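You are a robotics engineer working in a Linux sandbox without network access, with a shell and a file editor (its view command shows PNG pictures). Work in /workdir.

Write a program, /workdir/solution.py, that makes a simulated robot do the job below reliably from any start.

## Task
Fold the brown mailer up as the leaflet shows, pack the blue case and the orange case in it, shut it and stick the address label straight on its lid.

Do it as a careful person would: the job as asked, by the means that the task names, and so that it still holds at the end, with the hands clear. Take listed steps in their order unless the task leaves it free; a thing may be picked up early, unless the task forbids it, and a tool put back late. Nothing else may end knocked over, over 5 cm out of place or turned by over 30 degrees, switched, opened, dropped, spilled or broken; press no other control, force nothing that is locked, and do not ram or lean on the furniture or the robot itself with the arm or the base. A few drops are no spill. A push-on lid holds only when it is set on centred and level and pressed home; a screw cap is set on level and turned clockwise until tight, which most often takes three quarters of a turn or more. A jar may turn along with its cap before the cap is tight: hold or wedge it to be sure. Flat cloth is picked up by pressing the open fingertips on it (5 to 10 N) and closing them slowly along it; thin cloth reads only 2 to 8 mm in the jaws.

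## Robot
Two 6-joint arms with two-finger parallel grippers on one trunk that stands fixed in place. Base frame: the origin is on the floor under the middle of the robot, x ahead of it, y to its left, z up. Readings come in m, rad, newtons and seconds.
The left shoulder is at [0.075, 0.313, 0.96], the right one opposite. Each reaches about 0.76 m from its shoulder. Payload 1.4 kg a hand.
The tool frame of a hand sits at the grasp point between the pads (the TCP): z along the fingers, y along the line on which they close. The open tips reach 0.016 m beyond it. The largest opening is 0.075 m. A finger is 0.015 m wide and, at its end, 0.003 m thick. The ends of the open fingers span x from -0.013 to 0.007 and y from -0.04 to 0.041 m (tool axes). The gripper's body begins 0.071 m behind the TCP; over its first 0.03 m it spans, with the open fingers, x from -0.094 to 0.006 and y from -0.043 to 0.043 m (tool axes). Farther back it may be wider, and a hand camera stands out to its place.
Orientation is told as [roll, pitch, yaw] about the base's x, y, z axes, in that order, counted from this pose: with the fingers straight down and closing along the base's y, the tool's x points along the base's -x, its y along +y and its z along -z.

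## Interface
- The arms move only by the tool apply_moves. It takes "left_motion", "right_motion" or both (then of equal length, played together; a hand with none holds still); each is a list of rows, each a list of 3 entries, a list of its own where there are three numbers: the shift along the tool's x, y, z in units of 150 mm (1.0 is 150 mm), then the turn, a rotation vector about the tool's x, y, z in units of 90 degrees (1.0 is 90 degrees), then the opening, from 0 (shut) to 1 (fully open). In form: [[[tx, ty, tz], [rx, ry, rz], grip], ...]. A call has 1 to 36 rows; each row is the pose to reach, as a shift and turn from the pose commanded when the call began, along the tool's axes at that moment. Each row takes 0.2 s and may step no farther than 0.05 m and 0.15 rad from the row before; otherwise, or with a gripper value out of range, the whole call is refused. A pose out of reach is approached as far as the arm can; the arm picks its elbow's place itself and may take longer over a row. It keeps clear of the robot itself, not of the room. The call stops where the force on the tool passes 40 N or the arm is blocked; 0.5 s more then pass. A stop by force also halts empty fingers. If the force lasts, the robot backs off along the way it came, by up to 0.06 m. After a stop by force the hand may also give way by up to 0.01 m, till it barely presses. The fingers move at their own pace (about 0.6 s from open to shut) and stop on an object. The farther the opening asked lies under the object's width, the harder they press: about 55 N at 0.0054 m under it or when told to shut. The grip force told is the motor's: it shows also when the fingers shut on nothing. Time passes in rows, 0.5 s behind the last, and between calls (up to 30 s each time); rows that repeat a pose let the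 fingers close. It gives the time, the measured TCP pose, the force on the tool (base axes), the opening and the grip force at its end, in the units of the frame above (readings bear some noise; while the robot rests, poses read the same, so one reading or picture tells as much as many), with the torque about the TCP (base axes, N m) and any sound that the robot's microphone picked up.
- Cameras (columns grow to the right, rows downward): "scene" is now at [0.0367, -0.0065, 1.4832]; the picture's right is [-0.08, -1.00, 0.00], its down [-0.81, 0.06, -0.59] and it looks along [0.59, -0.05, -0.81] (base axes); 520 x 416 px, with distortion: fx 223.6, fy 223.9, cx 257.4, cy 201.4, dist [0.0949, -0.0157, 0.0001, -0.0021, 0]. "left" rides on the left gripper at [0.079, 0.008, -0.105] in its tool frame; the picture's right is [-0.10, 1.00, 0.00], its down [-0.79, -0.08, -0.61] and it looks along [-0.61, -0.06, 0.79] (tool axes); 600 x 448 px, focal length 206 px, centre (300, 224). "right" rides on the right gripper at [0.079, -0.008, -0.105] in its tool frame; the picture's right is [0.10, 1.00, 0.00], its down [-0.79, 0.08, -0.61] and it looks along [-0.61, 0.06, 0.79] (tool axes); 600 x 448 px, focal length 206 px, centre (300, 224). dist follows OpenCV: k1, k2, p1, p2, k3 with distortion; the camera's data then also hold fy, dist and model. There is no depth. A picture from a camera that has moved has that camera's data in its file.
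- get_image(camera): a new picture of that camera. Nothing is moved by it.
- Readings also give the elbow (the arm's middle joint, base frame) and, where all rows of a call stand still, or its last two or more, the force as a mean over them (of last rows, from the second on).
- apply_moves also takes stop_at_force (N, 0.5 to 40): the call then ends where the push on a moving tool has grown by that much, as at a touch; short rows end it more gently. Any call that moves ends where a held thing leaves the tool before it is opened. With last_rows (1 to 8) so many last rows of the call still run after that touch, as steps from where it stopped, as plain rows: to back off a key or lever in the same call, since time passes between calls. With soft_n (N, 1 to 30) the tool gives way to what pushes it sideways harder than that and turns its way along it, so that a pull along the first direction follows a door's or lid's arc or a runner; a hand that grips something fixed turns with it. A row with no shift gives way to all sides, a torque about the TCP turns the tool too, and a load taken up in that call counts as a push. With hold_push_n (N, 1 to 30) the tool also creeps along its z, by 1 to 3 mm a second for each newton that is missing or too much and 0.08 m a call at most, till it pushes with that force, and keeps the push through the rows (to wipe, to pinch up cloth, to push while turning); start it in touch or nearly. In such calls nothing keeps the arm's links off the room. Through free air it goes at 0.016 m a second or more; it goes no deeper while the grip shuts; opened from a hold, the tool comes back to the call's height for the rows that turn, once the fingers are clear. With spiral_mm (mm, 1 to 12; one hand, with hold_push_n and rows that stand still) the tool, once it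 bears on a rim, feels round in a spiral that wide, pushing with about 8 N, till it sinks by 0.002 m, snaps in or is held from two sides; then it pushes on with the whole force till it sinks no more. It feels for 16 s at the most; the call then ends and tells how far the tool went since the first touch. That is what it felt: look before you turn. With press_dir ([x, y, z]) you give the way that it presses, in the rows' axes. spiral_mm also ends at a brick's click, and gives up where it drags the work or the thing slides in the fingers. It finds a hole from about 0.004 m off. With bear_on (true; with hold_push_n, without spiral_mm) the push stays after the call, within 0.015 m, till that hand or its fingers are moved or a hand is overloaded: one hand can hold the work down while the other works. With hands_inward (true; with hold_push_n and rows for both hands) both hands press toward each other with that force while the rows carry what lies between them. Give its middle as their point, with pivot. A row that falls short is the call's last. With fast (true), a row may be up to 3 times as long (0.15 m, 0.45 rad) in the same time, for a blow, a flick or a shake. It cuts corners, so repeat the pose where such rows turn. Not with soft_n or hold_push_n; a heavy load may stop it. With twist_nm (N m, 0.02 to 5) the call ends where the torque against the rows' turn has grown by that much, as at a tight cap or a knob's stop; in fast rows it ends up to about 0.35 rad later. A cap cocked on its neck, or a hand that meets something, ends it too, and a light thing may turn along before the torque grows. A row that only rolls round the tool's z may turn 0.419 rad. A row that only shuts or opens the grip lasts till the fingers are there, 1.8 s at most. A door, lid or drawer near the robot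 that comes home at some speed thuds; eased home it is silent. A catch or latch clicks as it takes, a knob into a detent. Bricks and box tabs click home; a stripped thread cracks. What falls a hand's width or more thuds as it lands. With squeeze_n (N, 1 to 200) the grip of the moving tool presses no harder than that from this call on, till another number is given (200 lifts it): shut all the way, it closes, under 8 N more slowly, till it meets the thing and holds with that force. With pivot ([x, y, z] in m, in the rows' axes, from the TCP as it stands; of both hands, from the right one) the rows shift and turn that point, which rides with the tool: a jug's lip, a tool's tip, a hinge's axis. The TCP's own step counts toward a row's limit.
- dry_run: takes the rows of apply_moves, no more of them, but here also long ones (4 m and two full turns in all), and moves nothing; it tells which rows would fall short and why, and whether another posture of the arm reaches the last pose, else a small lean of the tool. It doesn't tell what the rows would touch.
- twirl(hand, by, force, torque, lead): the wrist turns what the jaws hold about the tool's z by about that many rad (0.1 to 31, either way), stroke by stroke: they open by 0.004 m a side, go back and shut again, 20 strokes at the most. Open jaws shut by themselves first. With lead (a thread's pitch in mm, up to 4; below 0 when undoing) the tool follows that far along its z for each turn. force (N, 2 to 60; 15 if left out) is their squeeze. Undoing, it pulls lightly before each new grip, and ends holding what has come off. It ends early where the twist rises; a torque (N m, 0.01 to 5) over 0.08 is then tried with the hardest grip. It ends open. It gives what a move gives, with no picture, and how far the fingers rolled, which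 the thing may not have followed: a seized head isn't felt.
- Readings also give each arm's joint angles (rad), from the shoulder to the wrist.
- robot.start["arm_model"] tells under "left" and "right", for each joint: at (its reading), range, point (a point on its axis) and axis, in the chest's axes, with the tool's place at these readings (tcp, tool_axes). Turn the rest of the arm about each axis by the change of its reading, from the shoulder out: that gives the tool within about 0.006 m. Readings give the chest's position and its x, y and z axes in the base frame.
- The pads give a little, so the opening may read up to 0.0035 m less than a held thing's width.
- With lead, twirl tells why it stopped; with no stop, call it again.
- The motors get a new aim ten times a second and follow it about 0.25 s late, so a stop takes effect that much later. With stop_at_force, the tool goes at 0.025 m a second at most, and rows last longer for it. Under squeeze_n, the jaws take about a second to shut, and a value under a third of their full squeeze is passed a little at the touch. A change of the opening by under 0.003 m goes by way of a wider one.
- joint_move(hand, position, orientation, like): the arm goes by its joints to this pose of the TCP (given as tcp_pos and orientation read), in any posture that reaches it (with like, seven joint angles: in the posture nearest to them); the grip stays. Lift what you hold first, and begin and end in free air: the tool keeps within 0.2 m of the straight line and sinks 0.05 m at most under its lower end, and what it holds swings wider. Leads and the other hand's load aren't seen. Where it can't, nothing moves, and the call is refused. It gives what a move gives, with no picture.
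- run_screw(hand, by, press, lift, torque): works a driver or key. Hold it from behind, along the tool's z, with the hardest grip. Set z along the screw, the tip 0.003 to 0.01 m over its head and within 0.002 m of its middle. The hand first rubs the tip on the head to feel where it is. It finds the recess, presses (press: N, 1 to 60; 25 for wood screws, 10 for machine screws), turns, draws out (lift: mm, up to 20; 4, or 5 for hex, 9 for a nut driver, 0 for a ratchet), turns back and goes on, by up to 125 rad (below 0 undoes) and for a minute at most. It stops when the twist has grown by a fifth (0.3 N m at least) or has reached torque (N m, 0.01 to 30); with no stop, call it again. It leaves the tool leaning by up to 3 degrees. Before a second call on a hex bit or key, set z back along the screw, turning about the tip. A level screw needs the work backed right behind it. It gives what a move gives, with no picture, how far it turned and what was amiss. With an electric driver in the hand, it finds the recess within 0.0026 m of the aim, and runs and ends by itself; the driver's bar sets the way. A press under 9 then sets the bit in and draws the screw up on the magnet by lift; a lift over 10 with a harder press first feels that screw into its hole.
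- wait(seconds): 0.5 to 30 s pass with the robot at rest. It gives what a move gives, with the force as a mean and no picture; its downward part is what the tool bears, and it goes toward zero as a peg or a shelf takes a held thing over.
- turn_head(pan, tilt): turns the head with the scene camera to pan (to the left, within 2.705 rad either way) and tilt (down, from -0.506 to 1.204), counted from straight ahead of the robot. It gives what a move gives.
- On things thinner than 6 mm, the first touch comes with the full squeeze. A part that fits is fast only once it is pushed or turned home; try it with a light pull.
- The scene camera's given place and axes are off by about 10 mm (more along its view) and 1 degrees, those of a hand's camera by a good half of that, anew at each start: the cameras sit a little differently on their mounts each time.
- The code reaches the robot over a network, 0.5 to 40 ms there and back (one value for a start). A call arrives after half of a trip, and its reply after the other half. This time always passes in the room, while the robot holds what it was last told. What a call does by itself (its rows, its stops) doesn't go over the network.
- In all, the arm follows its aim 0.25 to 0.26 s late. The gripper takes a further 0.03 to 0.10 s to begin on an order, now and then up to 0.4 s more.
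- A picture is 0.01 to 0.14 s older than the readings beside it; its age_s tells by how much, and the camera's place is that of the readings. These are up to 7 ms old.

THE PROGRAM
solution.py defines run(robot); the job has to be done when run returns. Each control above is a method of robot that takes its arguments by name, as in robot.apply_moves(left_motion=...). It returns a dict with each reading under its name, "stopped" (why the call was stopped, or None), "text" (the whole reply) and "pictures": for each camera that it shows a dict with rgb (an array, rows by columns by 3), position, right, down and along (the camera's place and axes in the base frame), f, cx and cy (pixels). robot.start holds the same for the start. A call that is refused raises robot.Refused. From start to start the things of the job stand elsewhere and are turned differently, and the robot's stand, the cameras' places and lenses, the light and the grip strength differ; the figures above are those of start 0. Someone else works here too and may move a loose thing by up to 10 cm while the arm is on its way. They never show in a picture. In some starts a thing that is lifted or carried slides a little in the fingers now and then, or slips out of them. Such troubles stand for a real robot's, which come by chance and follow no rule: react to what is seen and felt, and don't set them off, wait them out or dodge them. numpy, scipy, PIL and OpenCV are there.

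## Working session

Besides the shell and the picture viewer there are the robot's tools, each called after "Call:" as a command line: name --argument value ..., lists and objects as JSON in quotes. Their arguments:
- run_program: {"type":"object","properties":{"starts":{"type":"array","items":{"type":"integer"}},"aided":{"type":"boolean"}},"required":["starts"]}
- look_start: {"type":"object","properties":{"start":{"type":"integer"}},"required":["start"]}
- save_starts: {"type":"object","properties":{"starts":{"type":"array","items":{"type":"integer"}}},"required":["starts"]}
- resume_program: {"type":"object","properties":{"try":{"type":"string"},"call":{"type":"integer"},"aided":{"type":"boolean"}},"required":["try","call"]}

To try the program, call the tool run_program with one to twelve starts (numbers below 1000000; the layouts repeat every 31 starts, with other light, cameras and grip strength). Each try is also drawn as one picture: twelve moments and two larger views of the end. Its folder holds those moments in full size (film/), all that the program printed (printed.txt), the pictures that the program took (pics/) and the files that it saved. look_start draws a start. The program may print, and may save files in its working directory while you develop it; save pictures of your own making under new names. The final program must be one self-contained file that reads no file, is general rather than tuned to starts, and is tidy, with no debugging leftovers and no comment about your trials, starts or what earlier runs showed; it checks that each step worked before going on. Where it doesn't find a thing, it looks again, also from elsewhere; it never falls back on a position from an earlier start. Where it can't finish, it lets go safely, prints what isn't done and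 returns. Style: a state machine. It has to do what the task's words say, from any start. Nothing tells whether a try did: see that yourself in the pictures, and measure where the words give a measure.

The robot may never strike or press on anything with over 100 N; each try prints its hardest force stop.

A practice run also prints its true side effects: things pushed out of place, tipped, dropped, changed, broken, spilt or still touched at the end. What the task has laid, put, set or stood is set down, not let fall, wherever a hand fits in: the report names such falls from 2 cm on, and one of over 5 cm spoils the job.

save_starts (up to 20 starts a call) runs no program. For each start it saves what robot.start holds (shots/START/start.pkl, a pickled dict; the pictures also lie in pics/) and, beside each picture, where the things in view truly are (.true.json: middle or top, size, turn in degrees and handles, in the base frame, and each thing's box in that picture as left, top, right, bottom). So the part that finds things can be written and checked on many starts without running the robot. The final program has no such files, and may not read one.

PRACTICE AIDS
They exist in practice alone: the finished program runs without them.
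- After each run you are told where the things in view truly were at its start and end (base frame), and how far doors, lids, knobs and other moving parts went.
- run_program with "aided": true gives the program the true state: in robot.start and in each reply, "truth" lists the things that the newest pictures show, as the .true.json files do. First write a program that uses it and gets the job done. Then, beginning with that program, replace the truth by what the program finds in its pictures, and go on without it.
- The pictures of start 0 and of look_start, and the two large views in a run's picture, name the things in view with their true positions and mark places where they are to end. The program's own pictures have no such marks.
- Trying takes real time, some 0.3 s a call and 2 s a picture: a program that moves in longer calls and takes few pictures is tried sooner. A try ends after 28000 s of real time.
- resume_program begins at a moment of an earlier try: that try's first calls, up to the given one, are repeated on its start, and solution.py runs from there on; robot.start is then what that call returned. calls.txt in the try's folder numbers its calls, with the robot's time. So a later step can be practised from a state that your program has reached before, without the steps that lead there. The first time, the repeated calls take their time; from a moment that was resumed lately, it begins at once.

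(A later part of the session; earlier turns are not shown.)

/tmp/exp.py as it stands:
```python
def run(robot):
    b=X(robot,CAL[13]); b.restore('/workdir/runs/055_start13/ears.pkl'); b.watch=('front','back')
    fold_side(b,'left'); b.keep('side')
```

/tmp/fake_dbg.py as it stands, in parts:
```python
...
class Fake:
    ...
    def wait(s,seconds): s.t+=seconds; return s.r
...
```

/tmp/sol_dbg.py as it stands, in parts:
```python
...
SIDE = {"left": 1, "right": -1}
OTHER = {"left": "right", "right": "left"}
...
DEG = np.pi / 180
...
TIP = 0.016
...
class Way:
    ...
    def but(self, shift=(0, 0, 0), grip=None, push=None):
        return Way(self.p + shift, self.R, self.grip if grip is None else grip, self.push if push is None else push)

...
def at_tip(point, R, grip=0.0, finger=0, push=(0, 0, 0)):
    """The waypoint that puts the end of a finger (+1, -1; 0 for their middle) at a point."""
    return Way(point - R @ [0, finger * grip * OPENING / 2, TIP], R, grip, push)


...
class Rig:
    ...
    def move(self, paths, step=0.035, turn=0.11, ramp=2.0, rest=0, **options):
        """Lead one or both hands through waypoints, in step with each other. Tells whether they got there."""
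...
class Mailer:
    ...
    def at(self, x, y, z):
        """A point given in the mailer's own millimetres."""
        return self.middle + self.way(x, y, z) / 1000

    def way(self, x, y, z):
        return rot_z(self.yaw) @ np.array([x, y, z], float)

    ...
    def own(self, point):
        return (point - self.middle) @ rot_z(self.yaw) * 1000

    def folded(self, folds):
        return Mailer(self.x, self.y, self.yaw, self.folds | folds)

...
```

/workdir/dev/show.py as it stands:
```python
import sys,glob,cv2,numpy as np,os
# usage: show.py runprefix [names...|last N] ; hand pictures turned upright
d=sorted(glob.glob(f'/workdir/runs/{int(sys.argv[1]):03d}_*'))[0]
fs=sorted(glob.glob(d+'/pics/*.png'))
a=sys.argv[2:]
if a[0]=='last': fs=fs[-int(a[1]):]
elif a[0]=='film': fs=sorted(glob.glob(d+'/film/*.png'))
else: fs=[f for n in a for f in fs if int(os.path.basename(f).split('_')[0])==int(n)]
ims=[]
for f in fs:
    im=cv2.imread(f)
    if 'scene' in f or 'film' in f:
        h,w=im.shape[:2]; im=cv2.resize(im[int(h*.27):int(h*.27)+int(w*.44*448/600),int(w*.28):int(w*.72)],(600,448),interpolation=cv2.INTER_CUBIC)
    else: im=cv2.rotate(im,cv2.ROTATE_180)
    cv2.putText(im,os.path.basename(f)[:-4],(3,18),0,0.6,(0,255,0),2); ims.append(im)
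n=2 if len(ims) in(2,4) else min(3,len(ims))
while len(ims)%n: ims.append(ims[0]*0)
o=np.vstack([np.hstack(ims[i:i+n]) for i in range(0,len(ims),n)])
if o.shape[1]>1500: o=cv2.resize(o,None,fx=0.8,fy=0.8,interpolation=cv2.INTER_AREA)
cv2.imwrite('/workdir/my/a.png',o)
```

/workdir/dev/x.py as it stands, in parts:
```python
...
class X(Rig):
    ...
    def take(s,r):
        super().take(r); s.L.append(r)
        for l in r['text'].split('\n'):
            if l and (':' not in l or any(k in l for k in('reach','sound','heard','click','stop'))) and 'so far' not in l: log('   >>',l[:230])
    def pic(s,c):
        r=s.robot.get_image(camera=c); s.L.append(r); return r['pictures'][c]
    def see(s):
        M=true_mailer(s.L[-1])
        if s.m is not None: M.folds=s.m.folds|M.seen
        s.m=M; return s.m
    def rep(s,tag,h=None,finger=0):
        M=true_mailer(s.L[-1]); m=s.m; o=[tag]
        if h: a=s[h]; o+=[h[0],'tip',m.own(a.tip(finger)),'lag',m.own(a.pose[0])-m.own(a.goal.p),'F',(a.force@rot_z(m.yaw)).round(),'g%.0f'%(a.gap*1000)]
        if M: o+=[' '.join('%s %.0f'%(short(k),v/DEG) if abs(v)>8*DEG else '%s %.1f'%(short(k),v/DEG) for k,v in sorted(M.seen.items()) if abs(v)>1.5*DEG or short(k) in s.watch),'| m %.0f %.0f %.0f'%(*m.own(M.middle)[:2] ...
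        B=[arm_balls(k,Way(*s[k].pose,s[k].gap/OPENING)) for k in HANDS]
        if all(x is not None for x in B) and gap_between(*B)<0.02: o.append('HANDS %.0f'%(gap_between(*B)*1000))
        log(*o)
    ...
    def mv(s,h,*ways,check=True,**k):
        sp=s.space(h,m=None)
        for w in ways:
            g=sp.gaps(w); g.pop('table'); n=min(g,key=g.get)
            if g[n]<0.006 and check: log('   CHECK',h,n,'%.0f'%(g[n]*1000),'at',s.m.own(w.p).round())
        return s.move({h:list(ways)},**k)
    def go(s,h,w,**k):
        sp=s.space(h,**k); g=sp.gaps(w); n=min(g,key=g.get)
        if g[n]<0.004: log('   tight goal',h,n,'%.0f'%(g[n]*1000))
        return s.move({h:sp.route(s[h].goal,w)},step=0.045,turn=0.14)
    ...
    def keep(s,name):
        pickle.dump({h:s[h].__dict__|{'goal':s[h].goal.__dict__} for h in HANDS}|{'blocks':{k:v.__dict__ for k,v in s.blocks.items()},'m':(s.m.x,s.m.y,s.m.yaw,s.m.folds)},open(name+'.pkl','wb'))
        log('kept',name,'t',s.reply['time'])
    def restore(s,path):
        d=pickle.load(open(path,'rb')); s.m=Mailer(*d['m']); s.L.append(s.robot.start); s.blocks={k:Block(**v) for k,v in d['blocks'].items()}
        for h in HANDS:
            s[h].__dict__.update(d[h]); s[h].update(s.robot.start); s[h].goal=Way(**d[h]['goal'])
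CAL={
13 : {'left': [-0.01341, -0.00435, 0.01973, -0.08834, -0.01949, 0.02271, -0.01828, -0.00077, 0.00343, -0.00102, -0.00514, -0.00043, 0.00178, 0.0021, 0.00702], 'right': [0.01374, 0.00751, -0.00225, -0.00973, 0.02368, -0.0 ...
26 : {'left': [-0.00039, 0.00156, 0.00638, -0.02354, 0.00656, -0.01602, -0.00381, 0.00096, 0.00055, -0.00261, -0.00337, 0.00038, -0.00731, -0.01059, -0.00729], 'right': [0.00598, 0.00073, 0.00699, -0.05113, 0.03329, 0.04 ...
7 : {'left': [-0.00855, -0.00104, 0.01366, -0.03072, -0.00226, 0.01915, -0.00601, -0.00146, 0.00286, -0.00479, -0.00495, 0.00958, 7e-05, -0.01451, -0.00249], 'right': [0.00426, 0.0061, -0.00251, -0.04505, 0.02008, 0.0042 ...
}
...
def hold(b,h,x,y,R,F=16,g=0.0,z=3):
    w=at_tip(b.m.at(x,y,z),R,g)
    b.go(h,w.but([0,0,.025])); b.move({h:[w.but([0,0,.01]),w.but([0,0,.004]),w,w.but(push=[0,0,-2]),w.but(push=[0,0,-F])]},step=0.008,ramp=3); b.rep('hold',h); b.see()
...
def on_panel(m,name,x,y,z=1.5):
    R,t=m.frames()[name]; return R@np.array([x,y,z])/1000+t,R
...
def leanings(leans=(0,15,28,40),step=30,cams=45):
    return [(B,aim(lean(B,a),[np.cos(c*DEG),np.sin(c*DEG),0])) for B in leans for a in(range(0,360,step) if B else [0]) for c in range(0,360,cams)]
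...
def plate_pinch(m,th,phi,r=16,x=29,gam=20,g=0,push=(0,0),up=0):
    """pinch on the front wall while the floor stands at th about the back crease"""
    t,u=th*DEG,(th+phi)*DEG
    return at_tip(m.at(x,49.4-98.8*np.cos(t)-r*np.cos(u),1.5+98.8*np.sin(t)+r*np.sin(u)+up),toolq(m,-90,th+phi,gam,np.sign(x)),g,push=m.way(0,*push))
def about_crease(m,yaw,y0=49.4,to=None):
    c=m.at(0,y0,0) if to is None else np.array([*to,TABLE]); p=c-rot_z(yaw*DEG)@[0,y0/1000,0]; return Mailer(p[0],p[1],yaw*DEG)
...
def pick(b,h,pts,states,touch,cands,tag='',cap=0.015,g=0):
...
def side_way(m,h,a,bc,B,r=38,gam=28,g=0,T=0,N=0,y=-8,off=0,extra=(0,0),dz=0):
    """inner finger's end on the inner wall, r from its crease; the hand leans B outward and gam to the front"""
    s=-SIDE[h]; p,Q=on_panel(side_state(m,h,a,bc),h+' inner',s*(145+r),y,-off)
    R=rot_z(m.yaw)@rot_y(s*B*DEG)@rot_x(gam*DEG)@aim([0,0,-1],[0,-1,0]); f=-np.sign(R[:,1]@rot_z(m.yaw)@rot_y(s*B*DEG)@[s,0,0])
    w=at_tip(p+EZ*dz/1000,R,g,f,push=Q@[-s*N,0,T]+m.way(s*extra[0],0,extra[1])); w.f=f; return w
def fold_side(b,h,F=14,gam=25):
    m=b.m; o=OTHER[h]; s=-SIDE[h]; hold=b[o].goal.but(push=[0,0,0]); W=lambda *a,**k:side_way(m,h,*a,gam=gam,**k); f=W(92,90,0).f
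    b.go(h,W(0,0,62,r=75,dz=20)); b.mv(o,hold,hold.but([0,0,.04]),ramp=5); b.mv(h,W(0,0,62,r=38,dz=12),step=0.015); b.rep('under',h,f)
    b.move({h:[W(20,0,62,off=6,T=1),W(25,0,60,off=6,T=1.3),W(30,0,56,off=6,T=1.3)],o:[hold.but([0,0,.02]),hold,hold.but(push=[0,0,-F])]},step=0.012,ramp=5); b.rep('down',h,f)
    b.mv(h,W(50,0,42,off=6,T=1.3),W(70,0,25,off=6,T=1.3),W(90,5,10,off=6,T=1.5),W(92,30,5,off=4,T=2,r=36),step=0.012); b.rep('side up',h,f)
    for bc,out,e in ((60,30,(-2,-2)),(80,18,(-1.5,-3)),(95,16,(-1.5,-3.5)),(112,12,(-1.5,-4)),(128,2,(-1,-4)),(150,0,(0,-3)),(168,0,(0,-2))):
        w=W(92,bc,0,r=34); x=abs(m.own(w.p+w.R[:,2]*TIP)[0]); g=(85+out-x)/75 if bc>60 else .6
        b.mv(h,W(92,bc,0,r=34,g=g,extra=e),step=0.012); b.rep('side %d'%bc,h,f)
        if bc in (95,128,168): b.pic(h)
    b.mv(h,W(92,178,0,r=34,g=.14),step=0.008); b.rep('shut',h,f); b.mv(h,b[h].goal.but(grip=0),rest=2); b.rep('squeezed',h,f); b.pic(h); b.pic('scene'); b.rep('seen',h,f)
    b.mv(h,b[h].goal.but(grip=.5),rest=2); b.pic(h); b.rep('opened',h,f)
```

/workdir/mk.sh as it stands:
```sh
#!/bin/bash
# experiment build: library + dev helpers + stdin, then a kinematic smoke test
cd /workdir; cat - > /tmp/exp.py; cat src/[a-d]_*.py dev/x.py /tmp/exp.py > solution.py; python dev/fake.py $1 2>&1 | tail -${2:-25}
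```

View /workdir/my/a.png

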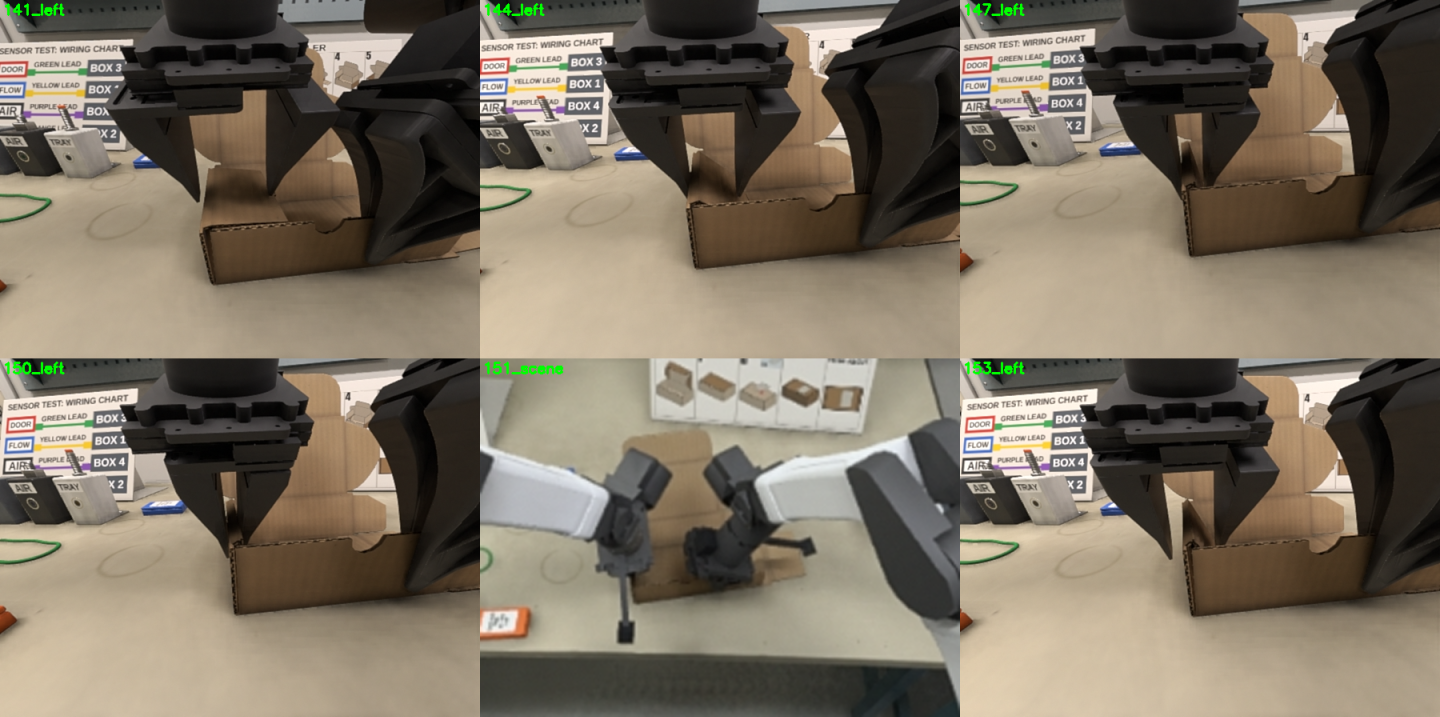

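```bash
cd /workdir; python - <<'E'
s=open('dev/x.py').read()
i=s.index("    b.mv(h,W(92,178,0,r=34,g=.14)")
s=s[:i]+'''    w=W(92,178,0,r=36,g=.14); b.mv(h,w.but(grip=0,push=[0,0,-2]),rest=2,squeeze_n=12); b.rep('shut',h,f); b.mv(h,w.but(grip=0,push=[0,0,-10]),rest=2); b.rep('dragged',h,f); b.pic(h); b.pic('scene'); b.rep('seen',h,f)
    b.mv(h,w.but(grip=0),w.but(grip=.5),rest=2,squeeze_n=200); b.pic(h); b.rep('opened',h,f)
def nudge(b,h):
    m=b.m; s=-SIDE[h]; n=h+' wing'; E=[(on_panel(m.folded({'back':a*DEG}),n,s*92,145,-5),m.folded({'back':max(a*DEG,m.folds['back'])})) for a in (m.folds['back']/DEG-10,m.folds['back']/DEG,80,94)]
    R=pick(b,h,[e[0][0] for e in E],[e[1] for e in E],(n,),[(B*2e-5,R) for B,R in leanings((20,30,40,50,60),20,20)],tag=n)
    W=[at_tip(e[0][0],R,0,push=e[0][1][:,2]*T) for e,T in zip(E,(0,.3,.6,1))]
    b.go(h,W[0]); b.mv(h,*W[1:],step=0.015,rest=2); b.rep('nudged',h); b.mv(h,W[2].but(push=[0,0,0]),W[1].but(push=[0,0,0]),W[1].but(m.way(s*.05,0,0),push=[0,0,0]),step=0.015); b.pic('scene'); b.rep('left it',h); b.see()
'''
open('dev/x.py','w').write(s)
E
./mk.sh <<'E'
def run(robot):
    b=X(robot,CAL[13]); b.restore('/workdir/runs/055_start13/ears.pkl'); b.watch=('front','back')
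    nudge(b,'left'); b.keep('nudged'); fold_side(b,'left'); b.keep('side')
E
```

```text
   tight goal left left wing 4
   tight goal left orange case 3
   CHECK left orange case -5 at [-196.  -15.   19.]
fake time 32
```

Call:
resume_program --try "runs/055_start13" --call 99 --aided true

```text
start 13: the program ran to its end; ended at 243 s after 25 calls; force stops 0; side effects: pin mailer front is still touched; pin mailer left inner is still touched; picture: runs/057_start13/film.png
truly, at the start (base frame, m): brown mailer middle [0.431, -0.007, 0.741], turned -88.0 degrees; blue case middle [0.578, 0.268, 0.748], turned 11.0 degrees; brown mailer inside top [0.435, -0.006, 0.743], turned -88.0 degrees; orange case middle [0.593, 0.175, 0.748], turned 90.0 degrees; address label middle [0.512, -0.339, 0.815], turned -79.0 degrees; brown mailer right front ear middle [0.359, -0.11, 0.741], turned to -0.0 degrees (shut 90.0, open 0.0); brown mailer right outer wall middle [0.434, -0.118, 0.741], turned to -0.0 degrees (shut 90.0, open 0.0); brown mailer front wall middle [0.354, -0.009, 0.741], turned to 0.0 degrees (shut 90.0, open 0.0); brown mailer right wall top middle [0.435, -0.148, 0.741], turned to -0.0 degrees (shut 90.0, open 0.0); brown mailer left front ear middle [0.352, 0.092, 0.741], turned to -0.0 degrees (shut 90.0, open 0.0); brown mailer right inner wall middle [0.436, -0.178, 0.741], turned to -0.0 degrees (shut 90.0, open 0.0); brown mailer left inner wall middle [0.426, 0.165, 0.741], turned to -0.0 degrees (shut 90.0, open 0.0); brown mailer left wall top middle [0.427, 0.135, 0.741], turned to -0.0 degrees (shut 90.0, open 0.0); brown mailer left outer wall middle [0.428, 0.104, 0.741], turned to -0.0 degrees (shut 90.0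, open 0.0); brown mailer right back ear middle [0.51, -0.106, 0.741], turned to 0.0 degrees (shut 90.0, open 0.0); brown mailer back wall middle [0.508, -0.004, 0.741], turned to -0.0 degrees (shut 90.0, open 0.0)
truly, at the end (base frame, m): brown mailer middle [0.436, 0.053, 0.741], turned -78.0 degrees; blue case middle [0.61, 0.298, 0.748], turned 9.0 degrees; brown mailer inside top [0.44, 0.053, 0.743], turned -78.0 degrees; orange case middle [0.335, 0.32, 0.748], turned 4.0 degrees; brown mailer left inner wall middle [0.423, 0.118, 0.777], turned to 102.6 degrees (shut 90.0, open 0.0); brown mailer left front ear middle [0.393, 0.125, 0.767], turned to 89.3 degrees (shut 90.0, open 0.0); brown mailer left outer wall middle [0.419, 0.135, 0.769], turned to 88.6 degrees (shut 90.0, open 0.0); brown mailer left wall top middle [0.419, 0.133, 0.799], turned to 50.3 degrees (shut 90.0, open 0.0); brown mailer right front ear middle [0.409, -0.057, 0.767], turned to 1.1 degrees (shut 90.0, open 0.0); brown mailer left back ear middle [0.454, 0.138, 0.772], turned to 89.0 degrees (shut 90.0, open 0.0); brown mailer front wall middle [0.388, 0.043, 0.769], turned to 90.6 degrees (shut 90.0, open 0.0); brown mailer right outer wall middle [0.459, -0.056, 0.742], turned to 0.5 degrees (shut 90.0, open 0.0); brown mailer right wall top middle [0.465, -0.086, 0.742], turned to 0.9 degrees (shut 90.0, open 0.0); brown mailer back wall middle [0.491, 0.064, 0.768], turned to 76.4 degrees (shut 90.0, open 0.0); brown mailer left lid wing middle [0.486, 0.156, 0.843], turned to 13.4 degrees (shut 90.0, open 0.0); brown mailer right back ear middle [0.511, -0.035, 0.767], turned to 0.1 degrees (shut 90.0, open 0.0)
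truly, parts that move: brown mailer right front ear turns from 90 (shut) to 0 (open) degrees: -0 at the start, -0 to 1.2 on the way, 1.1 at the end; brown mailer right outer wall turns from 90 (shut) to 0 (open) degrees: -0 at the start, -0 to 0.5 on the way, 0.5 at the end; brown mailer front wall turns from 90 (shut) to 0 (open) degrees: 0 at the start, 0 to 90.9 on the way, 90.6 at the end; brown mailer right wall top turns from 90 (shut) to 0 (open) degrees: -0 at the start, -0 to 0.9 on the way, 0.9 at the end; brown mailer left front ear turns from 90 (shut) to 0 (open) degrees: -0 at the start, -0 to 90.1 on the way, 89.3 at the end; brown mailer right inner wall turns from 90 (shut) to 0 (open) degrees: -0 at the start, -0 to 0.8 on the way, 0.8 at the end; brown mailer left inner wall turns from 90 (shut) to 0 (open) degrees: -0 at the start, -0 to 112.5 on the way, 102.6 at the end; brown mailer left wall top turns from 90 (shut) to 0 (open) degrees: -0 at the start, -0 to 75.6 on the way, 50.3 at the end
```

```bash
cd /workdir; ./l; python dev/show.py 57 last 6
```

```text
picked left wing left gap 9 (1, 'left wing') own lean 30 az 159 cam -47
   tight goal left left wing 4
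nudged l tip [-94.9  57.5  97.1] lag [-2.9  8.1 -0.1] F [-3. -2. -1.] g0 back 93 front 91 lbe 86 lfe 87 lw 34 | m -2 -3 2 
left it l tip [-141.5   92.7   86. ] lag [ 0.6  0.5 -1.2] F [ 1. -1. -0.] g0 back 81 front 91 lbe 86 lfe 87 lw 14 | m -2 -3 2 
kept nudged t 216.7
   tight goal left orange case 3
   CHECK left orange case -5 at [-196.  -15.   19.]
under l tip [-185.4   -2.5   17.3] lag [-2.5  5.4  5. ] F [-2. -0.  4.] g0 back 75 front 65 lbe 86 lfe 87 li 1.9 lo 3.9 lt 2.1 | m 1 -2 -1 z22 t25
down l tip [-171.5  -10.4   45.7] lag [ 1.6 -2.3  0.7] F [-0. -1. -0.] g0 back 75 front 91 lbe 86 lfe 87 li 7.6 lo 23 lt 9 | m 1 2 -1 
side up l tip [-62.9  -7.7  97.1] lag [1.9 0.2 0.7] F [-2. -1.  1.] g0 front 91 lbe 90 lfe 90 li 13 lo 90 lt 17 lw 13 | m 1 2 -1 
side 60 l tip [-39.4  -8.9  82.1] lag [ 8.8 -0.6  2. ] F [-1. -1.  1.] g45 front 91 lbe 92 lfe 90 li 20 lo 90 lt 45 lw 13 | m 1 2 -1 
side 80 l tip [-33.4  -7.1  68.2] lag [ 9.3  1.  -0.6] F [1. 1. 2.] g60 back 75 front 91 lbe 90 lfe 89 li 18 lo 88 lt 66 lw 13 | m 1 2 -1 
side 95 l tip [-33.3  -8.7  58. ] lag [ 8.6 -0.4 -1.3] F [0. 0. 2.] g59 back 75 front 91 lbe 89 lfe 89 li 22 lo 86 lt 76 lw 13 | m 1 2 -1 
side 112 l tip [-36.1  -9.   46.8] lag [ 7.8 -0.8 -1.7] F [-0.  1.  2.] g53 back 75 front 91 lbe 92 lfe 89 li 38 lo 87 lt 73 lw 13 | m 1 2 -1 
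side 128 l tip [-44.8  -9.2  38.4] lag [ 3.2 -1.1 -0.5] F [1. 0. 2.] g39 back 75 front 91 lbe 96 lfe 90 li 58 lo 90 lt 70 lw 13 | m 1 2 -1 
side 150 l tip [-57.8  -7.   31.6] lag [-0.1  0.9  2.7] F [ 0. -0.  3.] g27 back 75 front 91 lbe 94 lfe 90 li 83 lo 90 lt 65 lw 13 | m 1 2 -1 
side 168 l tip [-66.7  -6.9  30.3] lag [0.5 1.  6.4] F [-0. -1.  8.] g18 back 75 front 91 lbe 93 lfe 90 li 102 lo 90 lt 61 lw 13 | m 1 2 -1 
shut l tip [-70.3  -6.4  28.7] lag [0.9 1.5 8.1] F [-2. -2. 10.] g15 back 75 front 91 lbe 91 lfe 90 li 109 lo 90 lt 60 lw 13 | m 1 2 -1 
dragged l tip [-71.7  -7.8  24.6] lag [0.1 0.2 4. ] F [-1.  1. 14.] g14 back 76 front 91 lbe 90 lfe 89 li 112 lo 90 lt 59 lw 13 | m 1 2 -1 
seen l tip [-71.7  -7.8  24.6] lag [0.1 0.2 4. ] F [-1.  1. 14.] g14 back 76 front 91 lbe 90 lfe 89 li 112 lo 90 lt 59 lw 13 | m 1 2 -1 
opened l tip [-57.7  -5.4  25.5] lag [1.9 2.6 4.7] F [-0. -1. -0.] g38 back 76 front 91 lbe 89 lfe 89 li 103 lo 89 lt 50 lw 13 | m 1 2 -1 
kept side t 243.4
124 243.4 s get_image
```

View /workdir/my/a.png

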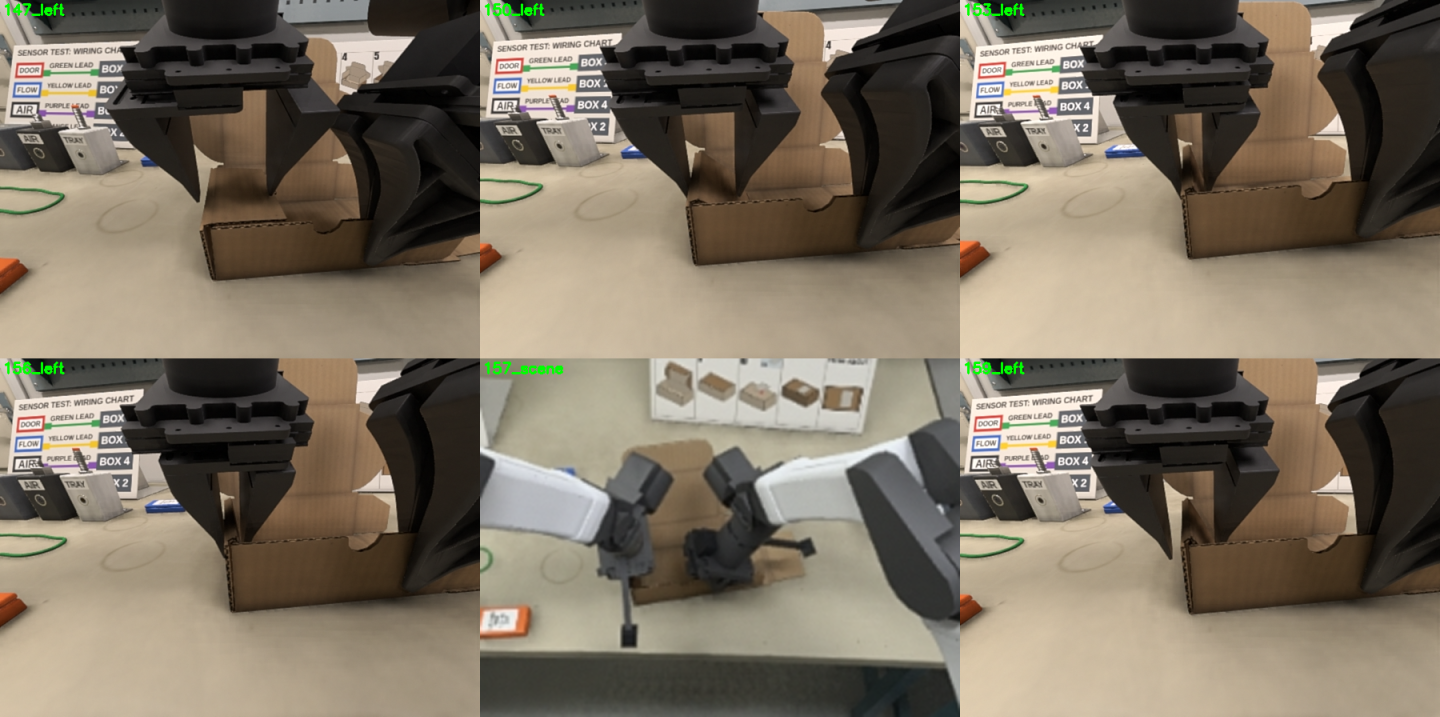

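```bash
cd /workdir; grep " 147.4" runs/053_start13/calls.txt
./mk.sh <<'E'
def run(robot):
    b=X(robot,CAL[13]); b.restore('/workdir/runs/053_start13/over.pkl'); b.watch=('front','back')
    P=lambda *a,**k:plate_pinch(b.m,*a,x=42.7,gam=31,r=9.7,**k); mv=lambda *w,**k:b.mv('right',*w,**k)
    mv(P(143,0,push=(-1.5,-5)))
    for i in range(3): b.take(robot.wait(seconds=20)); b.rep('held','right')
    mv(P(120,0,push=(0,-3)),P(100,0,up=8)); b.rep('back','right'); m2=b.m; ws=[]
    for k in np.linspace(0,1,6): b.m=about_crease(m2,-150+72*k,to=m2.at(0,49.4,0)[:2]*(1-k**4)+k**4*np.array([.48,.06])); ws.append(P(84-36*k**.5,2,up=10))
    for w in ws: mv(w); b.rep('spin','right')
    mv(P(36,4,up=4),P(20,24,push=(0,-2)),P(0,52,push=(0,-3)),P(0,75,push=(0,-4)),P(0,92,push=(0,-5)),step=0.015); b.pic('scene'); b.rep('up','right'); b.keep('walls')
    for i in range(2): b.take(robot.wait(seconds=10)); b.rep('held','right')
E
```

```text
68 147.4 s wait
69 147.4 s get_image
fake time 93
```

Call:
resume_program --try "runs/053_start13" --call 69 --aided true

```text
start 13: the program ran to its end; ended at 243 s after 15 calls; force stops 0; side effects: pin mailer front is still touched; picture: runs/058_start13/film.png
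truly, at the start (base frame, m): brown mailer middle [0.431, -0.007, 0.741], turned -88.0 degrees; blue case middle [0.578, 0.268, 0.748], turned 11.0 degrees; brown mailer inside top [0.435, -0.006, 0.743], turned -88.0 degrees; orange case middle [0.593, 0.175, 0.748], turned 90.0 degrees; address label middle [0.512, -0.339, 0.815], turned -79.0 degrees; brown mailer right front ear middle [0.359, -0.11, 0.741], turned to -0.0 degrees (shut 90.0, open 0.0); brown mailer right outer wall middle [0.434, -0.118, 0.741], turned to -0.0 degrees (shut 90.0, open 0.0); brown mailer front wall middle [0.354, -0.009, 0.741], turned to 0.0 degrees (shut 90.0, open 0.0); brown mailer right wall top middle [0.435, -0.148, 0.741], turned to -0.0 degrees (shut 90.0, open 0.0); brown mailer left front ear middle [0.352, 0.092, 0.741], turned to -0.0 degrees (shut 90.0, open 0.0); brown mailer right inner wall middle [0.436, -0.178, 0.741], turned to -0.0 degrees (shut 90.0, open 0.0); brown mailer left inner wall middle [0.426, 0.165, 0.741], turned to -0.0 degrees (shut 90.0, open 0.0); brown mailer left wall top middle [0.427, 0.135, 0.741], turned to -0.0 degrees (shut 90.0, open 0.0); brown mailer left outer wall middle [0.428, 0.104, 0.741], turned to -0.0 degrees (shut 90.0, open 0.0); brown mailer right back ear middle [0.51, -0.106, 0.741], turned to 0.0 degrees (shut 90.0, open 0.0); brown mailer back wall middle [0.508, -0.004, 0.741], turned to -0.0 degrees (shut 90.0, open 0.0)
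truly, at the end (base frame, m): brown mailer middle [0.436, 0.056, 0.741], turned -78.0 degrees; blue case middle [0.61, 0.298, 0.748], turned 9.0 degrees; brown mailer inside top [0.44, 0.057, 0.743], turned -78.0 degrees; orange case middle [0.327, 0.348, 0.751], turned 1.0 degrees; brown mailer right front ear middle [0.41, -0.053, 0.768], turned to 1.2 degrees (shut 90.0, open 0.0); brown mailer front wall middle [0.388, 0.046, 0.769], turned to 90.2 degrees (shut 90.0, open 0.0); brown mailer right outer wall middle [0.46, -0.052, 0.742], turned to 0.1 degrees (shut 90.0, open 0.0); brown mailer right wall top middle [0.466, -0.083, 0.742], turned to 0.9 degrees (shut 90.0, open 0.0); brown mailer right back ear middle [0.514, -0.031, 0.766], turned to -0.0 degrees (shut 90.0, open 0.0); brown mailer back wall middle [0.493, 0.068, 0.768], turned to 72.0 degrees (shut 90.0, open 0.0); brown mailer right inner wall middle [0.472, -0.112, 0.743], turned to 0.8 degrees (shut 90.0, open 0.0); brown mailer left front ear middle [0.367, 0.145, 0.768], turned to 0.1 degrees (shut 90.0, open 0.0); brown mailer right lid wing middle [0.535, -0.017, 0.84], turned to 0.7 degrees (shut 90.0, open 0.0); brown mailer lid middle [0.515, 0.073, 0.84], turned to 0.5 degrees (shut 90.0, open 0.0); brown mailer left outer wall middle [0.413, 0.165, 0.742], turned to 0.8 degrees (shut 90.0, open 0.0); brown mailer left back ear middle [0.471, 0.167, 0.766], turned to -0.0 degrees (shut 90.0, open 0.0)
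truly, parts that move: brown mailer right front ear turns from 90 (shut) to 0 (open) degrees: -0 at the start, -0 to 1.4 on the way, 1.2 at the end; brown mailer right outer wall turns from 90 (shut) to 0 (open) degrees: -0 at the start, -1.5 to 1.9 on the way, 0.1 at the end; brown mailer front wall turns from 90 (shut) to 0 (open) degrees: 0 at the start, -3.9 to 90.2 on the way, 90.2 at the end; brown mailer right wall top turns from 90 (shut) to 0 (open) degrees: -0 at the start, -0.1 to 1.2 on the way, 0.9 at the end; brown mailer left front ear turns from 90 (shut) to 0 (open) degrees: -0 at the start, -0 to 0.1 on the way, 0.1 at the end; brown mailer right inner wall turns from 90 (shut) to 0 (open) degrees: -0 at the start, -0 to 0.9 on the way, 0.8 at the end; brown mailer left inner wall turns from 90 (shut) to 0 (open) degrees: -0 at the start, -1.8 to 6.5 on the way, 0.3 at the end; brown mailer left wall top turns from 90 (shut) to 0 (open) degrees: -0 at the start, -1.8 to 6.1 on the way, 0.5 at the end
```

```bash
cd /workdir; ./l; python - <<'E'
import cv2
a=cv2.rotate(cv2.imread('runs/054_start13/pics/128_left.png'),cv2.ROTATE_180)[180:330,200:400]
b=cv2.rotate(cv2.imread('runs/057_start13/pics/159_left.png'),cv2.ROTATE_180)[140:290,200:400]
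import numpy as np
cv2.imwrite('my/a.png',cv2.resize(np.hstack([a,b]),None,fx=3.5,fy=3.5,interpolation=cv2.INTER_CUBIC))
E
```

```text
held r tip [ 43.5 132.2  69.2] lag [ 0.7 -3.7  2.3] F [-1.  0.  5.] g2 back 139 front -1.9 lid 6.6 rbe -3.3 | m -3 87 0 z36 t146
held r tip [ 43.6 131.7  69.2] lag [ 0.8 -4.1  2.3] F [-1.  1.  5.] g2 back 139 front -1.9 lid 6.6 rbe -3.3 | m -3 86 0 z36 t146
held r tip [ 43.7 131.5  69.3] lag [ 0.9 -4.4  2.4] F [-1.  1.  5.] g2 back 139 front -1.9 lid 6.6 rbe -3.2 | m -3 86 0 z36 t146
back r tip [ 43.9  68.6 117.2] lag [1.3 0.3 0.8] F [1. 1. 0.] g2 back 96 front 0.4 | m -2 60 0 z57 t99
spin r tip [-60.4 -54.4 117.4] lag [ 0.2 -1.6 -1.9] F [ 1. -1. -1.] g2 back 83 front 0.5 | m -69 -10 -72 z56 t85
spin r tip [-75.6 -67.7 108.4] lag [-0.9 -1.2 -3.6] F [ 1. -1. -0.] g2 back 72 front -0.4 | m -82 -18 -58 z50 t70
spin r tip [-66.7 -75.4 103.8] lag [-0.5 -1.  -2.8] F [-1.  0. -0.] g2 back 72 front -0.4 | m -80 -25 -44 z47 t64
spin r tip [-47.  -76.8  99.3] lag [-0.2 -2.3 -2.4] F [-2.  2. -1.] g2 back 72 front -0.7 | m -72 -29 -29 z45 t59
spin r tip [-10.6 -61.5  94.4] lag [ 2.  -1.2 -2.5] F [ 1. -1.  1.] g2 back 72 front -0.8 | m -45 -17 -15 z43 t55
spin r tip [ 42.6 -25.2  90.1] lag [-0.1 -2.1 -2.1] F [-0. -0. -1.] g2 back 72 front -0.9 | m -1 13 0 z42 t51
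up r tip [ 40.5 -46.3  10.3] lag [-2.2  2.6 -0.9] F [-0. -1.  3.] g2 back 72 front 90 | m -5 6 0 
kept walls t 222.3
held r tip [ 40.7 -46.   10.5] lag [-2.   2.9 -0.7] F [ 0. -2.  5.] g2 back 72 front 90 | m -5 6 0 
held r tip [ 40.7 -46.   10.5] lag [-2.   2.9 -0.7] F [-1. -1.  5.] g2 back 72 front 90 | m -5 6 0 
84 243.3 s wait
```

View /workdir/my/a.png

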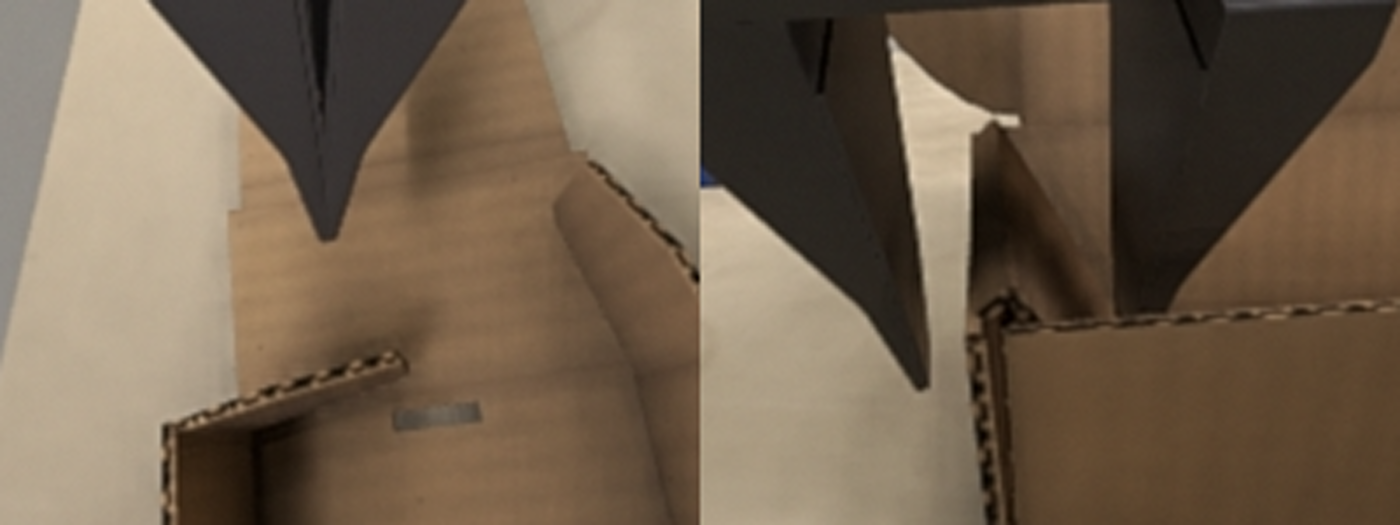

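```bash
cd /workdir; python - <<'E'
s=open('dev/x.py').read()
i=s.index('def fold_side'); j=s.index('def nudge')
s=s[:i]+'''def raise_side(b,h,F=14,gam=25):
    m=b.m; o=OTHER[h]; s=-SIDE[h]; hold=b[o].goal.but(push=[0,0,0]); W=lambda *a,**k:side_way(m,h,*a,gam=gam,**k); f=W(92,90,0).f
    b.go(h,W(0,0,62,r=75,dz=20,y=-25)); b.mv(o,hold,hold.but([0,0,.04]),ramp=5); b.mv(h,W(0,0,62,r=38,dz=12,y=-25),step=0.015); b.rep('under',h,f)
    b.move({h:[W(20,0,62,off=6,T=1,y=-20),W(25,0,60,off=6,T=1.3),W(30,0,56,off=6,T=1.3)],o:[hold.but([0,0,.02]),hold,hold.but(push=[0,0,-F])]},step=0.012,ramp=5); b.rep('down',h,f)
    b.mv(h,W(50,0,42,off=6,T=1.3),W(70,0,25,off=6,T=1.3),W(90,5,10,off=6,T=1.5),step=0.012,rest=3); b.rep('side up',h,f)
    b.mv(h,W(60,0,30,off=6),W(35,0,50,off=6),W(35,0,50,off=6,r=80),step=0.015); b.pic('scene'); b.rep('released',h,f); b.see()
def roll_side(b,h,gam=25):
    m=b.m; s=-SIDE[h]; W=lambda *a,**k:side_way(m,h,*a,gam=gam,**k); f=W(92,90,0).f
    b.go(h,W(35,0,50,off=6,r=80)); b.mv(h,W(35,0,50,off=6),W(50,0,42,off=6,T=1.),W(70,0,25,off=6,T=1.3),W(90,5,10,off=6,T=1.5),W(92,30,5,off=4,T=2,r=36),step=0.012); b.rep('side up',h,f)
    for bc,out,e in ((60,30,(-2,-2)),(80,18,(-1.5,-3)),(95,16,(-1.5,-3.5)),(112,12,(-1.5,-4)),(128,2,(-1,-4)),(150,0,(0,-3)),(168,0,(0,-2))):
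        w=W(92,bc,0,r=34); x=abs(m.own(w.p+w.R[:,2]*TIP)[0]); g=(85+out-x)/75 if bc>60 else .6
        b.mv(h,W(92,bc,0,r=34,g=g,extra=e),step=0.012); b.rep('side %d'%bc,h,f)
        if bc in (95,168): b.pic(h)
    w=W(92,178,0,r=36,g=.14); b.mv(h,w.but(grip=0,push=[0,0,-2]),rest=2,squeeze_n=15); b.rep('shut',h,f); b.pic('scene'); b.rep('seen',h,f); b.keep('rolled')
    b.mv(h,w.but(grip=0,push=[0,0,-10]),rest=2,squeeze_n=30); b.rep('dragged',h,f); b.pic(h)
    b.mv(h,w.but(grip=0),w.but(grip=.5),rest=2,squeeze_n=200); b.pic(h); b.rep('opened',h,f)
'''+s[j:]
s=s.replace("(0,.3,.6,1))]","(0,.2,.4,.5))]").replace("80,94)]","80,92)]").replace("s*92,145,-5","s*88,140,-6")
open('dev/x.py','w').write(s)
E
./mk.sh <<'E'
def run(robot):
    b=X(robot,CAL[13]); b.restore('/workdir/runs/055_start13/ears.pkl'); b.watch=('front','back')
    raise_side(b,'left'); nudge(b,'left'); b.keep('nudged'); roll_side(b,'left'); b.keep('side')
E
```

```text
   tight goal left orange case 3
   CHECK left orange case -5 at [-196.  -32.   19.]
   CHECK left joints -23 at [-151.   96.   90.]
fake time 43
```

Call:
resume_program --try "runs/055_start13" --call 99 --aided true

```text
start 13: the program ran to its end; ended at 250 s after 28 calls; force stops 0; side effects: pin mailer front is still touched; pin mailer left inner is still touched; picture: runs/059_start13/film.png
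truly, at the start (base frame, m): brown mailer middle [0.431, -0.007, 0.741], turned -88.0 degrees; blue case middle [0.578, 0.268, 0.748], turned 11.0 degrees; brown mailer inside top [0.435, -0.006, 0.743], turned -88.0 degrees; orange case middle [0.593, 0.175, 0.748], turned 90.0 degrees; address label middle [0.512, -0.339, 0.815], turned -79.0 degrees; brown mailer right front ear middle [0.359, -0.11, 0.741], turned to -0.0 degrees (shut 90.0, open 0.0); brown mailer right outer wall middle [0.434, -0.118, 0.741], turned to -0.0 degrees (shut 90.0, open 0.0); brown mailer front wall middle [0.354, -0.009, 0.741], turned to 0.0 degrees (shut 90.0, open 0.0); brown mailer right wall top middle [0.435, -0.148, 0.741], turned to -0.0 degrees (shut 90.0, open 0.0); brown mailer left front ear middle [0.352, 0.092, 0.741], turned to -0.0 degrees (shut 90.0, open 0.0); brown mailer right inner wall middle [0.436, -0.178, 0.741], turned to -0.0 degrees (shut 90.0, open 0.0); brown mailer left inner wall middle [0.426, 0.165, 0.741], turned to -0.0 degrees (shut 90.0, open 0.0); brown mailer left wall top middle [0.427, 0.135, 0.741], turned to -0.0 degrees (shut 90.0, open 0.0); brown mailer left outer wall middle [0.428, 0.104, 0.741], turned to -0.0 degrees (shut 90.0, open 0.0); brown mailer right back ear middle [0.51, -0.106, 0.741], turned to 0.0 degrees (shut 90.0, open 0.0); brown mailer back wall middle [0.508, -0.004, 0.741], turned to -0.0 degrees (shut 90.0, open 0.0)
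truly, at the end (base frame, m): brown mailer middle [0.444, 0.051, 0.741], turned -79.0 degrees; blue case middle [0.61, 0.298, 0.748], turned 9.0 degrees; brown mailer inside top [0.448, 0.052, 0.743], turned -79.0 degrees; orange case middle [0.334, 0.324, 0.748], turned 5.0 degrees; brown mailer left inner wall middle [0.432, 0.116, 0.776], turned to 84.9 degrees (shut 90.0, open 0.0); brown mailer left wall top middle [0.428, 0.132, 0.798], turned to 66.6 degrees (shut 90.0, open 0.0); brown mailer left outer wall middle [0.428, 0.134, 0.769], turned to 87.5 degrees (shut 90.0, open 0.0); brown mailer left front ear middle [0.401, 0.125, 0.768], turned to 89.2 degrees (shut 90.0, open 0.0); brown mailer left back ear middle [0.46, 0.136, 0.77], turned to 88.9 degrees (shut 90.0, open 0.0); brown mailer right front ear middle [0.415, -0.058, 0.768], turned to 1.1 degrees (shut 90.0, open 0.0); brown mailer front wall middle [0.395, 0.042, 0.769], turned to 89.3 degrees (shut 90.0, open 0.0); brown mailer right outer wall middle [0.466, -0.058, 0.742], turned to 0.7 degrees (shut 90.0, open 0.0); brown mailer left lid wing middle [0.487, 0.153, 0.844], turned to 1.5 degrees (shut 90.0, open 0.0); brown mailer back wall middle [0.496, 0.061, 0.769], turned to 82.8 degrees (shut 90.0, open 0.0); brown mailer right wall top middle [0.471, -0.088, 0.742], turned to 0.9 degrees (shut 90.0, open 0.0); brown mailer right back ear middle [0.515, -0.038, 0.767], turned to 0.1 degrees (shut 90.0, open 0.0)
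truly, parts that move: brown mailer right front ear turns from 90 (shut) to 0 (open) degrees: -0 at the start, -0 to 1.2 on the way, 1.1 at the end; brown mailer right outer wall turns from 90 (shut) to 0 (open) degrees: -0 at the start, -0 to 0.7 on the way, 0.7 at the end; brown mailer front wall turns from 90 (shut) to 0 (open) degrees: 0 at the start, 0 to 90.9 on the way, 89.3 at the end; brown mailer right wall top turns from 90 (shut) to 0 (open) degrees: -0 at the start, -0 to 0.9 on the way, 0.9 at the end; brown mailer left front ear turns from 90 (shut) to 0 (open) degrees: -0 at the start, -0 to 90.2 on the way, 89.2 at the end; brown mailer right inner wall turns from 90 (shut) to 0 (open) degrees: -0 at the start, -0 to 0.8 on the way, 0.8 at the end; brown mailer left inner wall turns from 90 (shut) to 0 (open) degrees: -0 at the start, -0 to 96.6 on the way, 84.9 at the end; brown mailer left wall top turns from 90 (shut) to 0 (open) degrees: -0 at the start, -0 to 88.5 on the way, 66.6 at the end
```

```bash
cd /workdir; ./l
```

```text
   tight goal left orange case 3
   CHECK left orange case -5 at [-196.  -32.   19.]
under l tip [-185.   -22.2   16.9] lag [-2.1  2.7  4.7] F [-4. -1.  4.] g0 back 67 front 67 lbe 86 lfe 87 lo 1.8 | m 1 -1 1 z21 t24
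down l tip [-171.    -9.8   46.4] lag [ 2.2 -1.6  1.3] F [-0. -0. -2.] g0 back 68 front 90 lbe 86 lfe 87 li 7.6 lo 23 lt 9 | m 3 6 0 
side up l tip [-81.7  -7.1 102.6] lag [5.1 0.8 0.8] F [-1. -1. -0.] g0 back 68 front 90 lbe 87 lfe 89 li 6.5 lo 85 lt 7.3 | m 3 6 0 
released l tip [-204.1   -7.3   78.1] lag [-0.4  0.6  1.4] F [ 0. -0. -1.] g0 back 68 front 90 lbe 86 lfe 87 lo 41 | m 3 6 0 
picked left wing left gap 9 (1, 'left wing') own lean 60 az 179 cam -74
nudged l tip [-87.3  51.6  90. ] lag [ 0.7 -1.8 -2.4] F [-0.  1. -0.] g0 back 91 front 90 lbe 86 lo 40 lw 3.6 | m 0 0 0 
left it l tip [-138.2   90.    82.1] lag [-0.2 -0.5 -0.5] F [ 1. -0.  0.] g0 back 81 front 90 lbe 86 lo 40 | m 0 0 0 
kept nudged t 229.3
side up l tip [-64.   -5.6  97. ] lag [0.9 2.2 0.6] F [-4. -2.  1.] g0 front 90 lbe 90 lfe 90 li 13 lo 90 lt 17 | m 0 0 0 
side 60 l tip [-41.3  -6.9  81.2] lag [7.1 1.2 1. ] F [-1. -0.  2.] g45 front 90 lbe 90 lfe 90 li 14 lo 90 lt 51 | m 0 0 0 
side 80 l tip [-35.2  -5.8  67.7] lag [ 7.7  2.2 -0.9] F [2. 1. 1.] g60 back 81 front 90 lbe 89 lfe 89 li 12 lo 88 lt 72 | m 0 0 0 
side 95 l tip [-33.8  -6.7  57.1] lag [ 8.1  1.4 -2.1] F [0. 1. 2.] g59 back 82 front 90 lbe 90 lfe 89 li 14 lo 90 lt 81 | m 0 0 0 
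side 112 l tip [-37.1  -8.1  46.4] lag [ 6.6  0.1 -2. ] F [1. 1. 3.] g53 back 82 front 90 lbe 90 lfe 89 li 23 lo 90 lt 85 | m 0 0 0 
side 128 l tip [-46.2  -8.5  36.3] lag [ 2.  -0.5 -2.5] F [-1.  0.  3.] g39 back 83 front 90 lbe 91 lfe 90 li 40 lo 90 lt 88 | m 0 0 0 
side 150 l tip [-58.7  -7.   29. ] lag [-1.7  0.9  0.3] F [3. 1. 1.] g29 back 83 front 90 lbe 90 lfe 90 li 59 lo 90 lt 88 | m 0 0 0 
side 168 l tip [-67.6  -7.7  26.4] lag [-0.5  0.3  2.6] F [-0. -1.  6.] g19 back 83 front 90 lbe 90 lfe 90 li 77 lo 90 lt 87 | m 0 0 0 
shut l tip [-68.   -7.6  26.3] lag [1.6 0.3 5.7] F [ 1. -2. 11.] g18 back 83 front 90 lbe 90 lfe 90 li 80 lo 90 lt 84 | m 0 0 0 
seen l tip [-68.   -7.6  26.3] lag [1.6 0.3 5.7] F [ 1. -2. 11.] g18 back 83 front 90 lbe 90 lfe 90 li 80 lo 90 lt 84 | m 0 0 0 
kept rolled t 246.3
dragged l tip [-72.5  -8.8  26.2] lag [-0.8 -0.7  5.7] F [-4. -3. 19.] g14 back 83 front 90 lbe 90 lfe 90 li 97 lo 90 lt 74 | m 0 0 0 
opened l tip [-58.8  -4.1  27.7] lag [1.1 3.6 6.9] F [ 1. -0.  2.] g37 back 83 front 89 lbe 89 lfe 89 li 85 lo 88 lt 67 | m 0 0 0 
kept side t 250.3
127 250.3 s get_image
```

```bash
cd /workdir; grep " 246.3" runs/059_start13/calls.txt; sed -i "s/'g%.0f'%(a.gap\*1000)\]/'g%.1f\/%.0f'%(a.gap*1000,s.reply[h+'_grip_force'])]/" dev/x.py
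./mk.sh <<'E'
def run(robot):
    b=X(robot,CAL[13]); b.restore('/workdir/runs/059_start13/rolled.pkl'); b.watch=('front','back'); h='left'; m=b.m
    W=lambda *a,**k:side_way(m,h,*a,gam=25,**k); f=W(92,90,0).f
    b.mv(h,W(92,160,0,r=34,g=.36),rest=2,squeeze_n=200); b.rep('open',h,f)
    b.mv(h,W(92,163,-6,r=47,g=.36),rest=2,step=0.008); b.rep('deep',h,f); b.pic(h)
    w=W(92,180,-6,r=46,g=.18)
    for n in (8,14,22,35,50,15,6):
        b.mv(h,w.but(grip=0),rest=5,squeeze_n=n); b.rep('squeeze %d'%n,h,f)
    b.mv(h,w.but(grip=0,push=[0,0,-15]),rest=2); b.rep('dragged',h,f); b.pic(h)
    b.mv(h,w.but(grip=0),w.but(grip=.5),rest=2,squeeze_n=200); b.pic(h); b.rep('opened',h,f); b.keep('side')
E
```

```text
122 246.3 s apply_moves
123 246.3 s get_image
fake time 20
```

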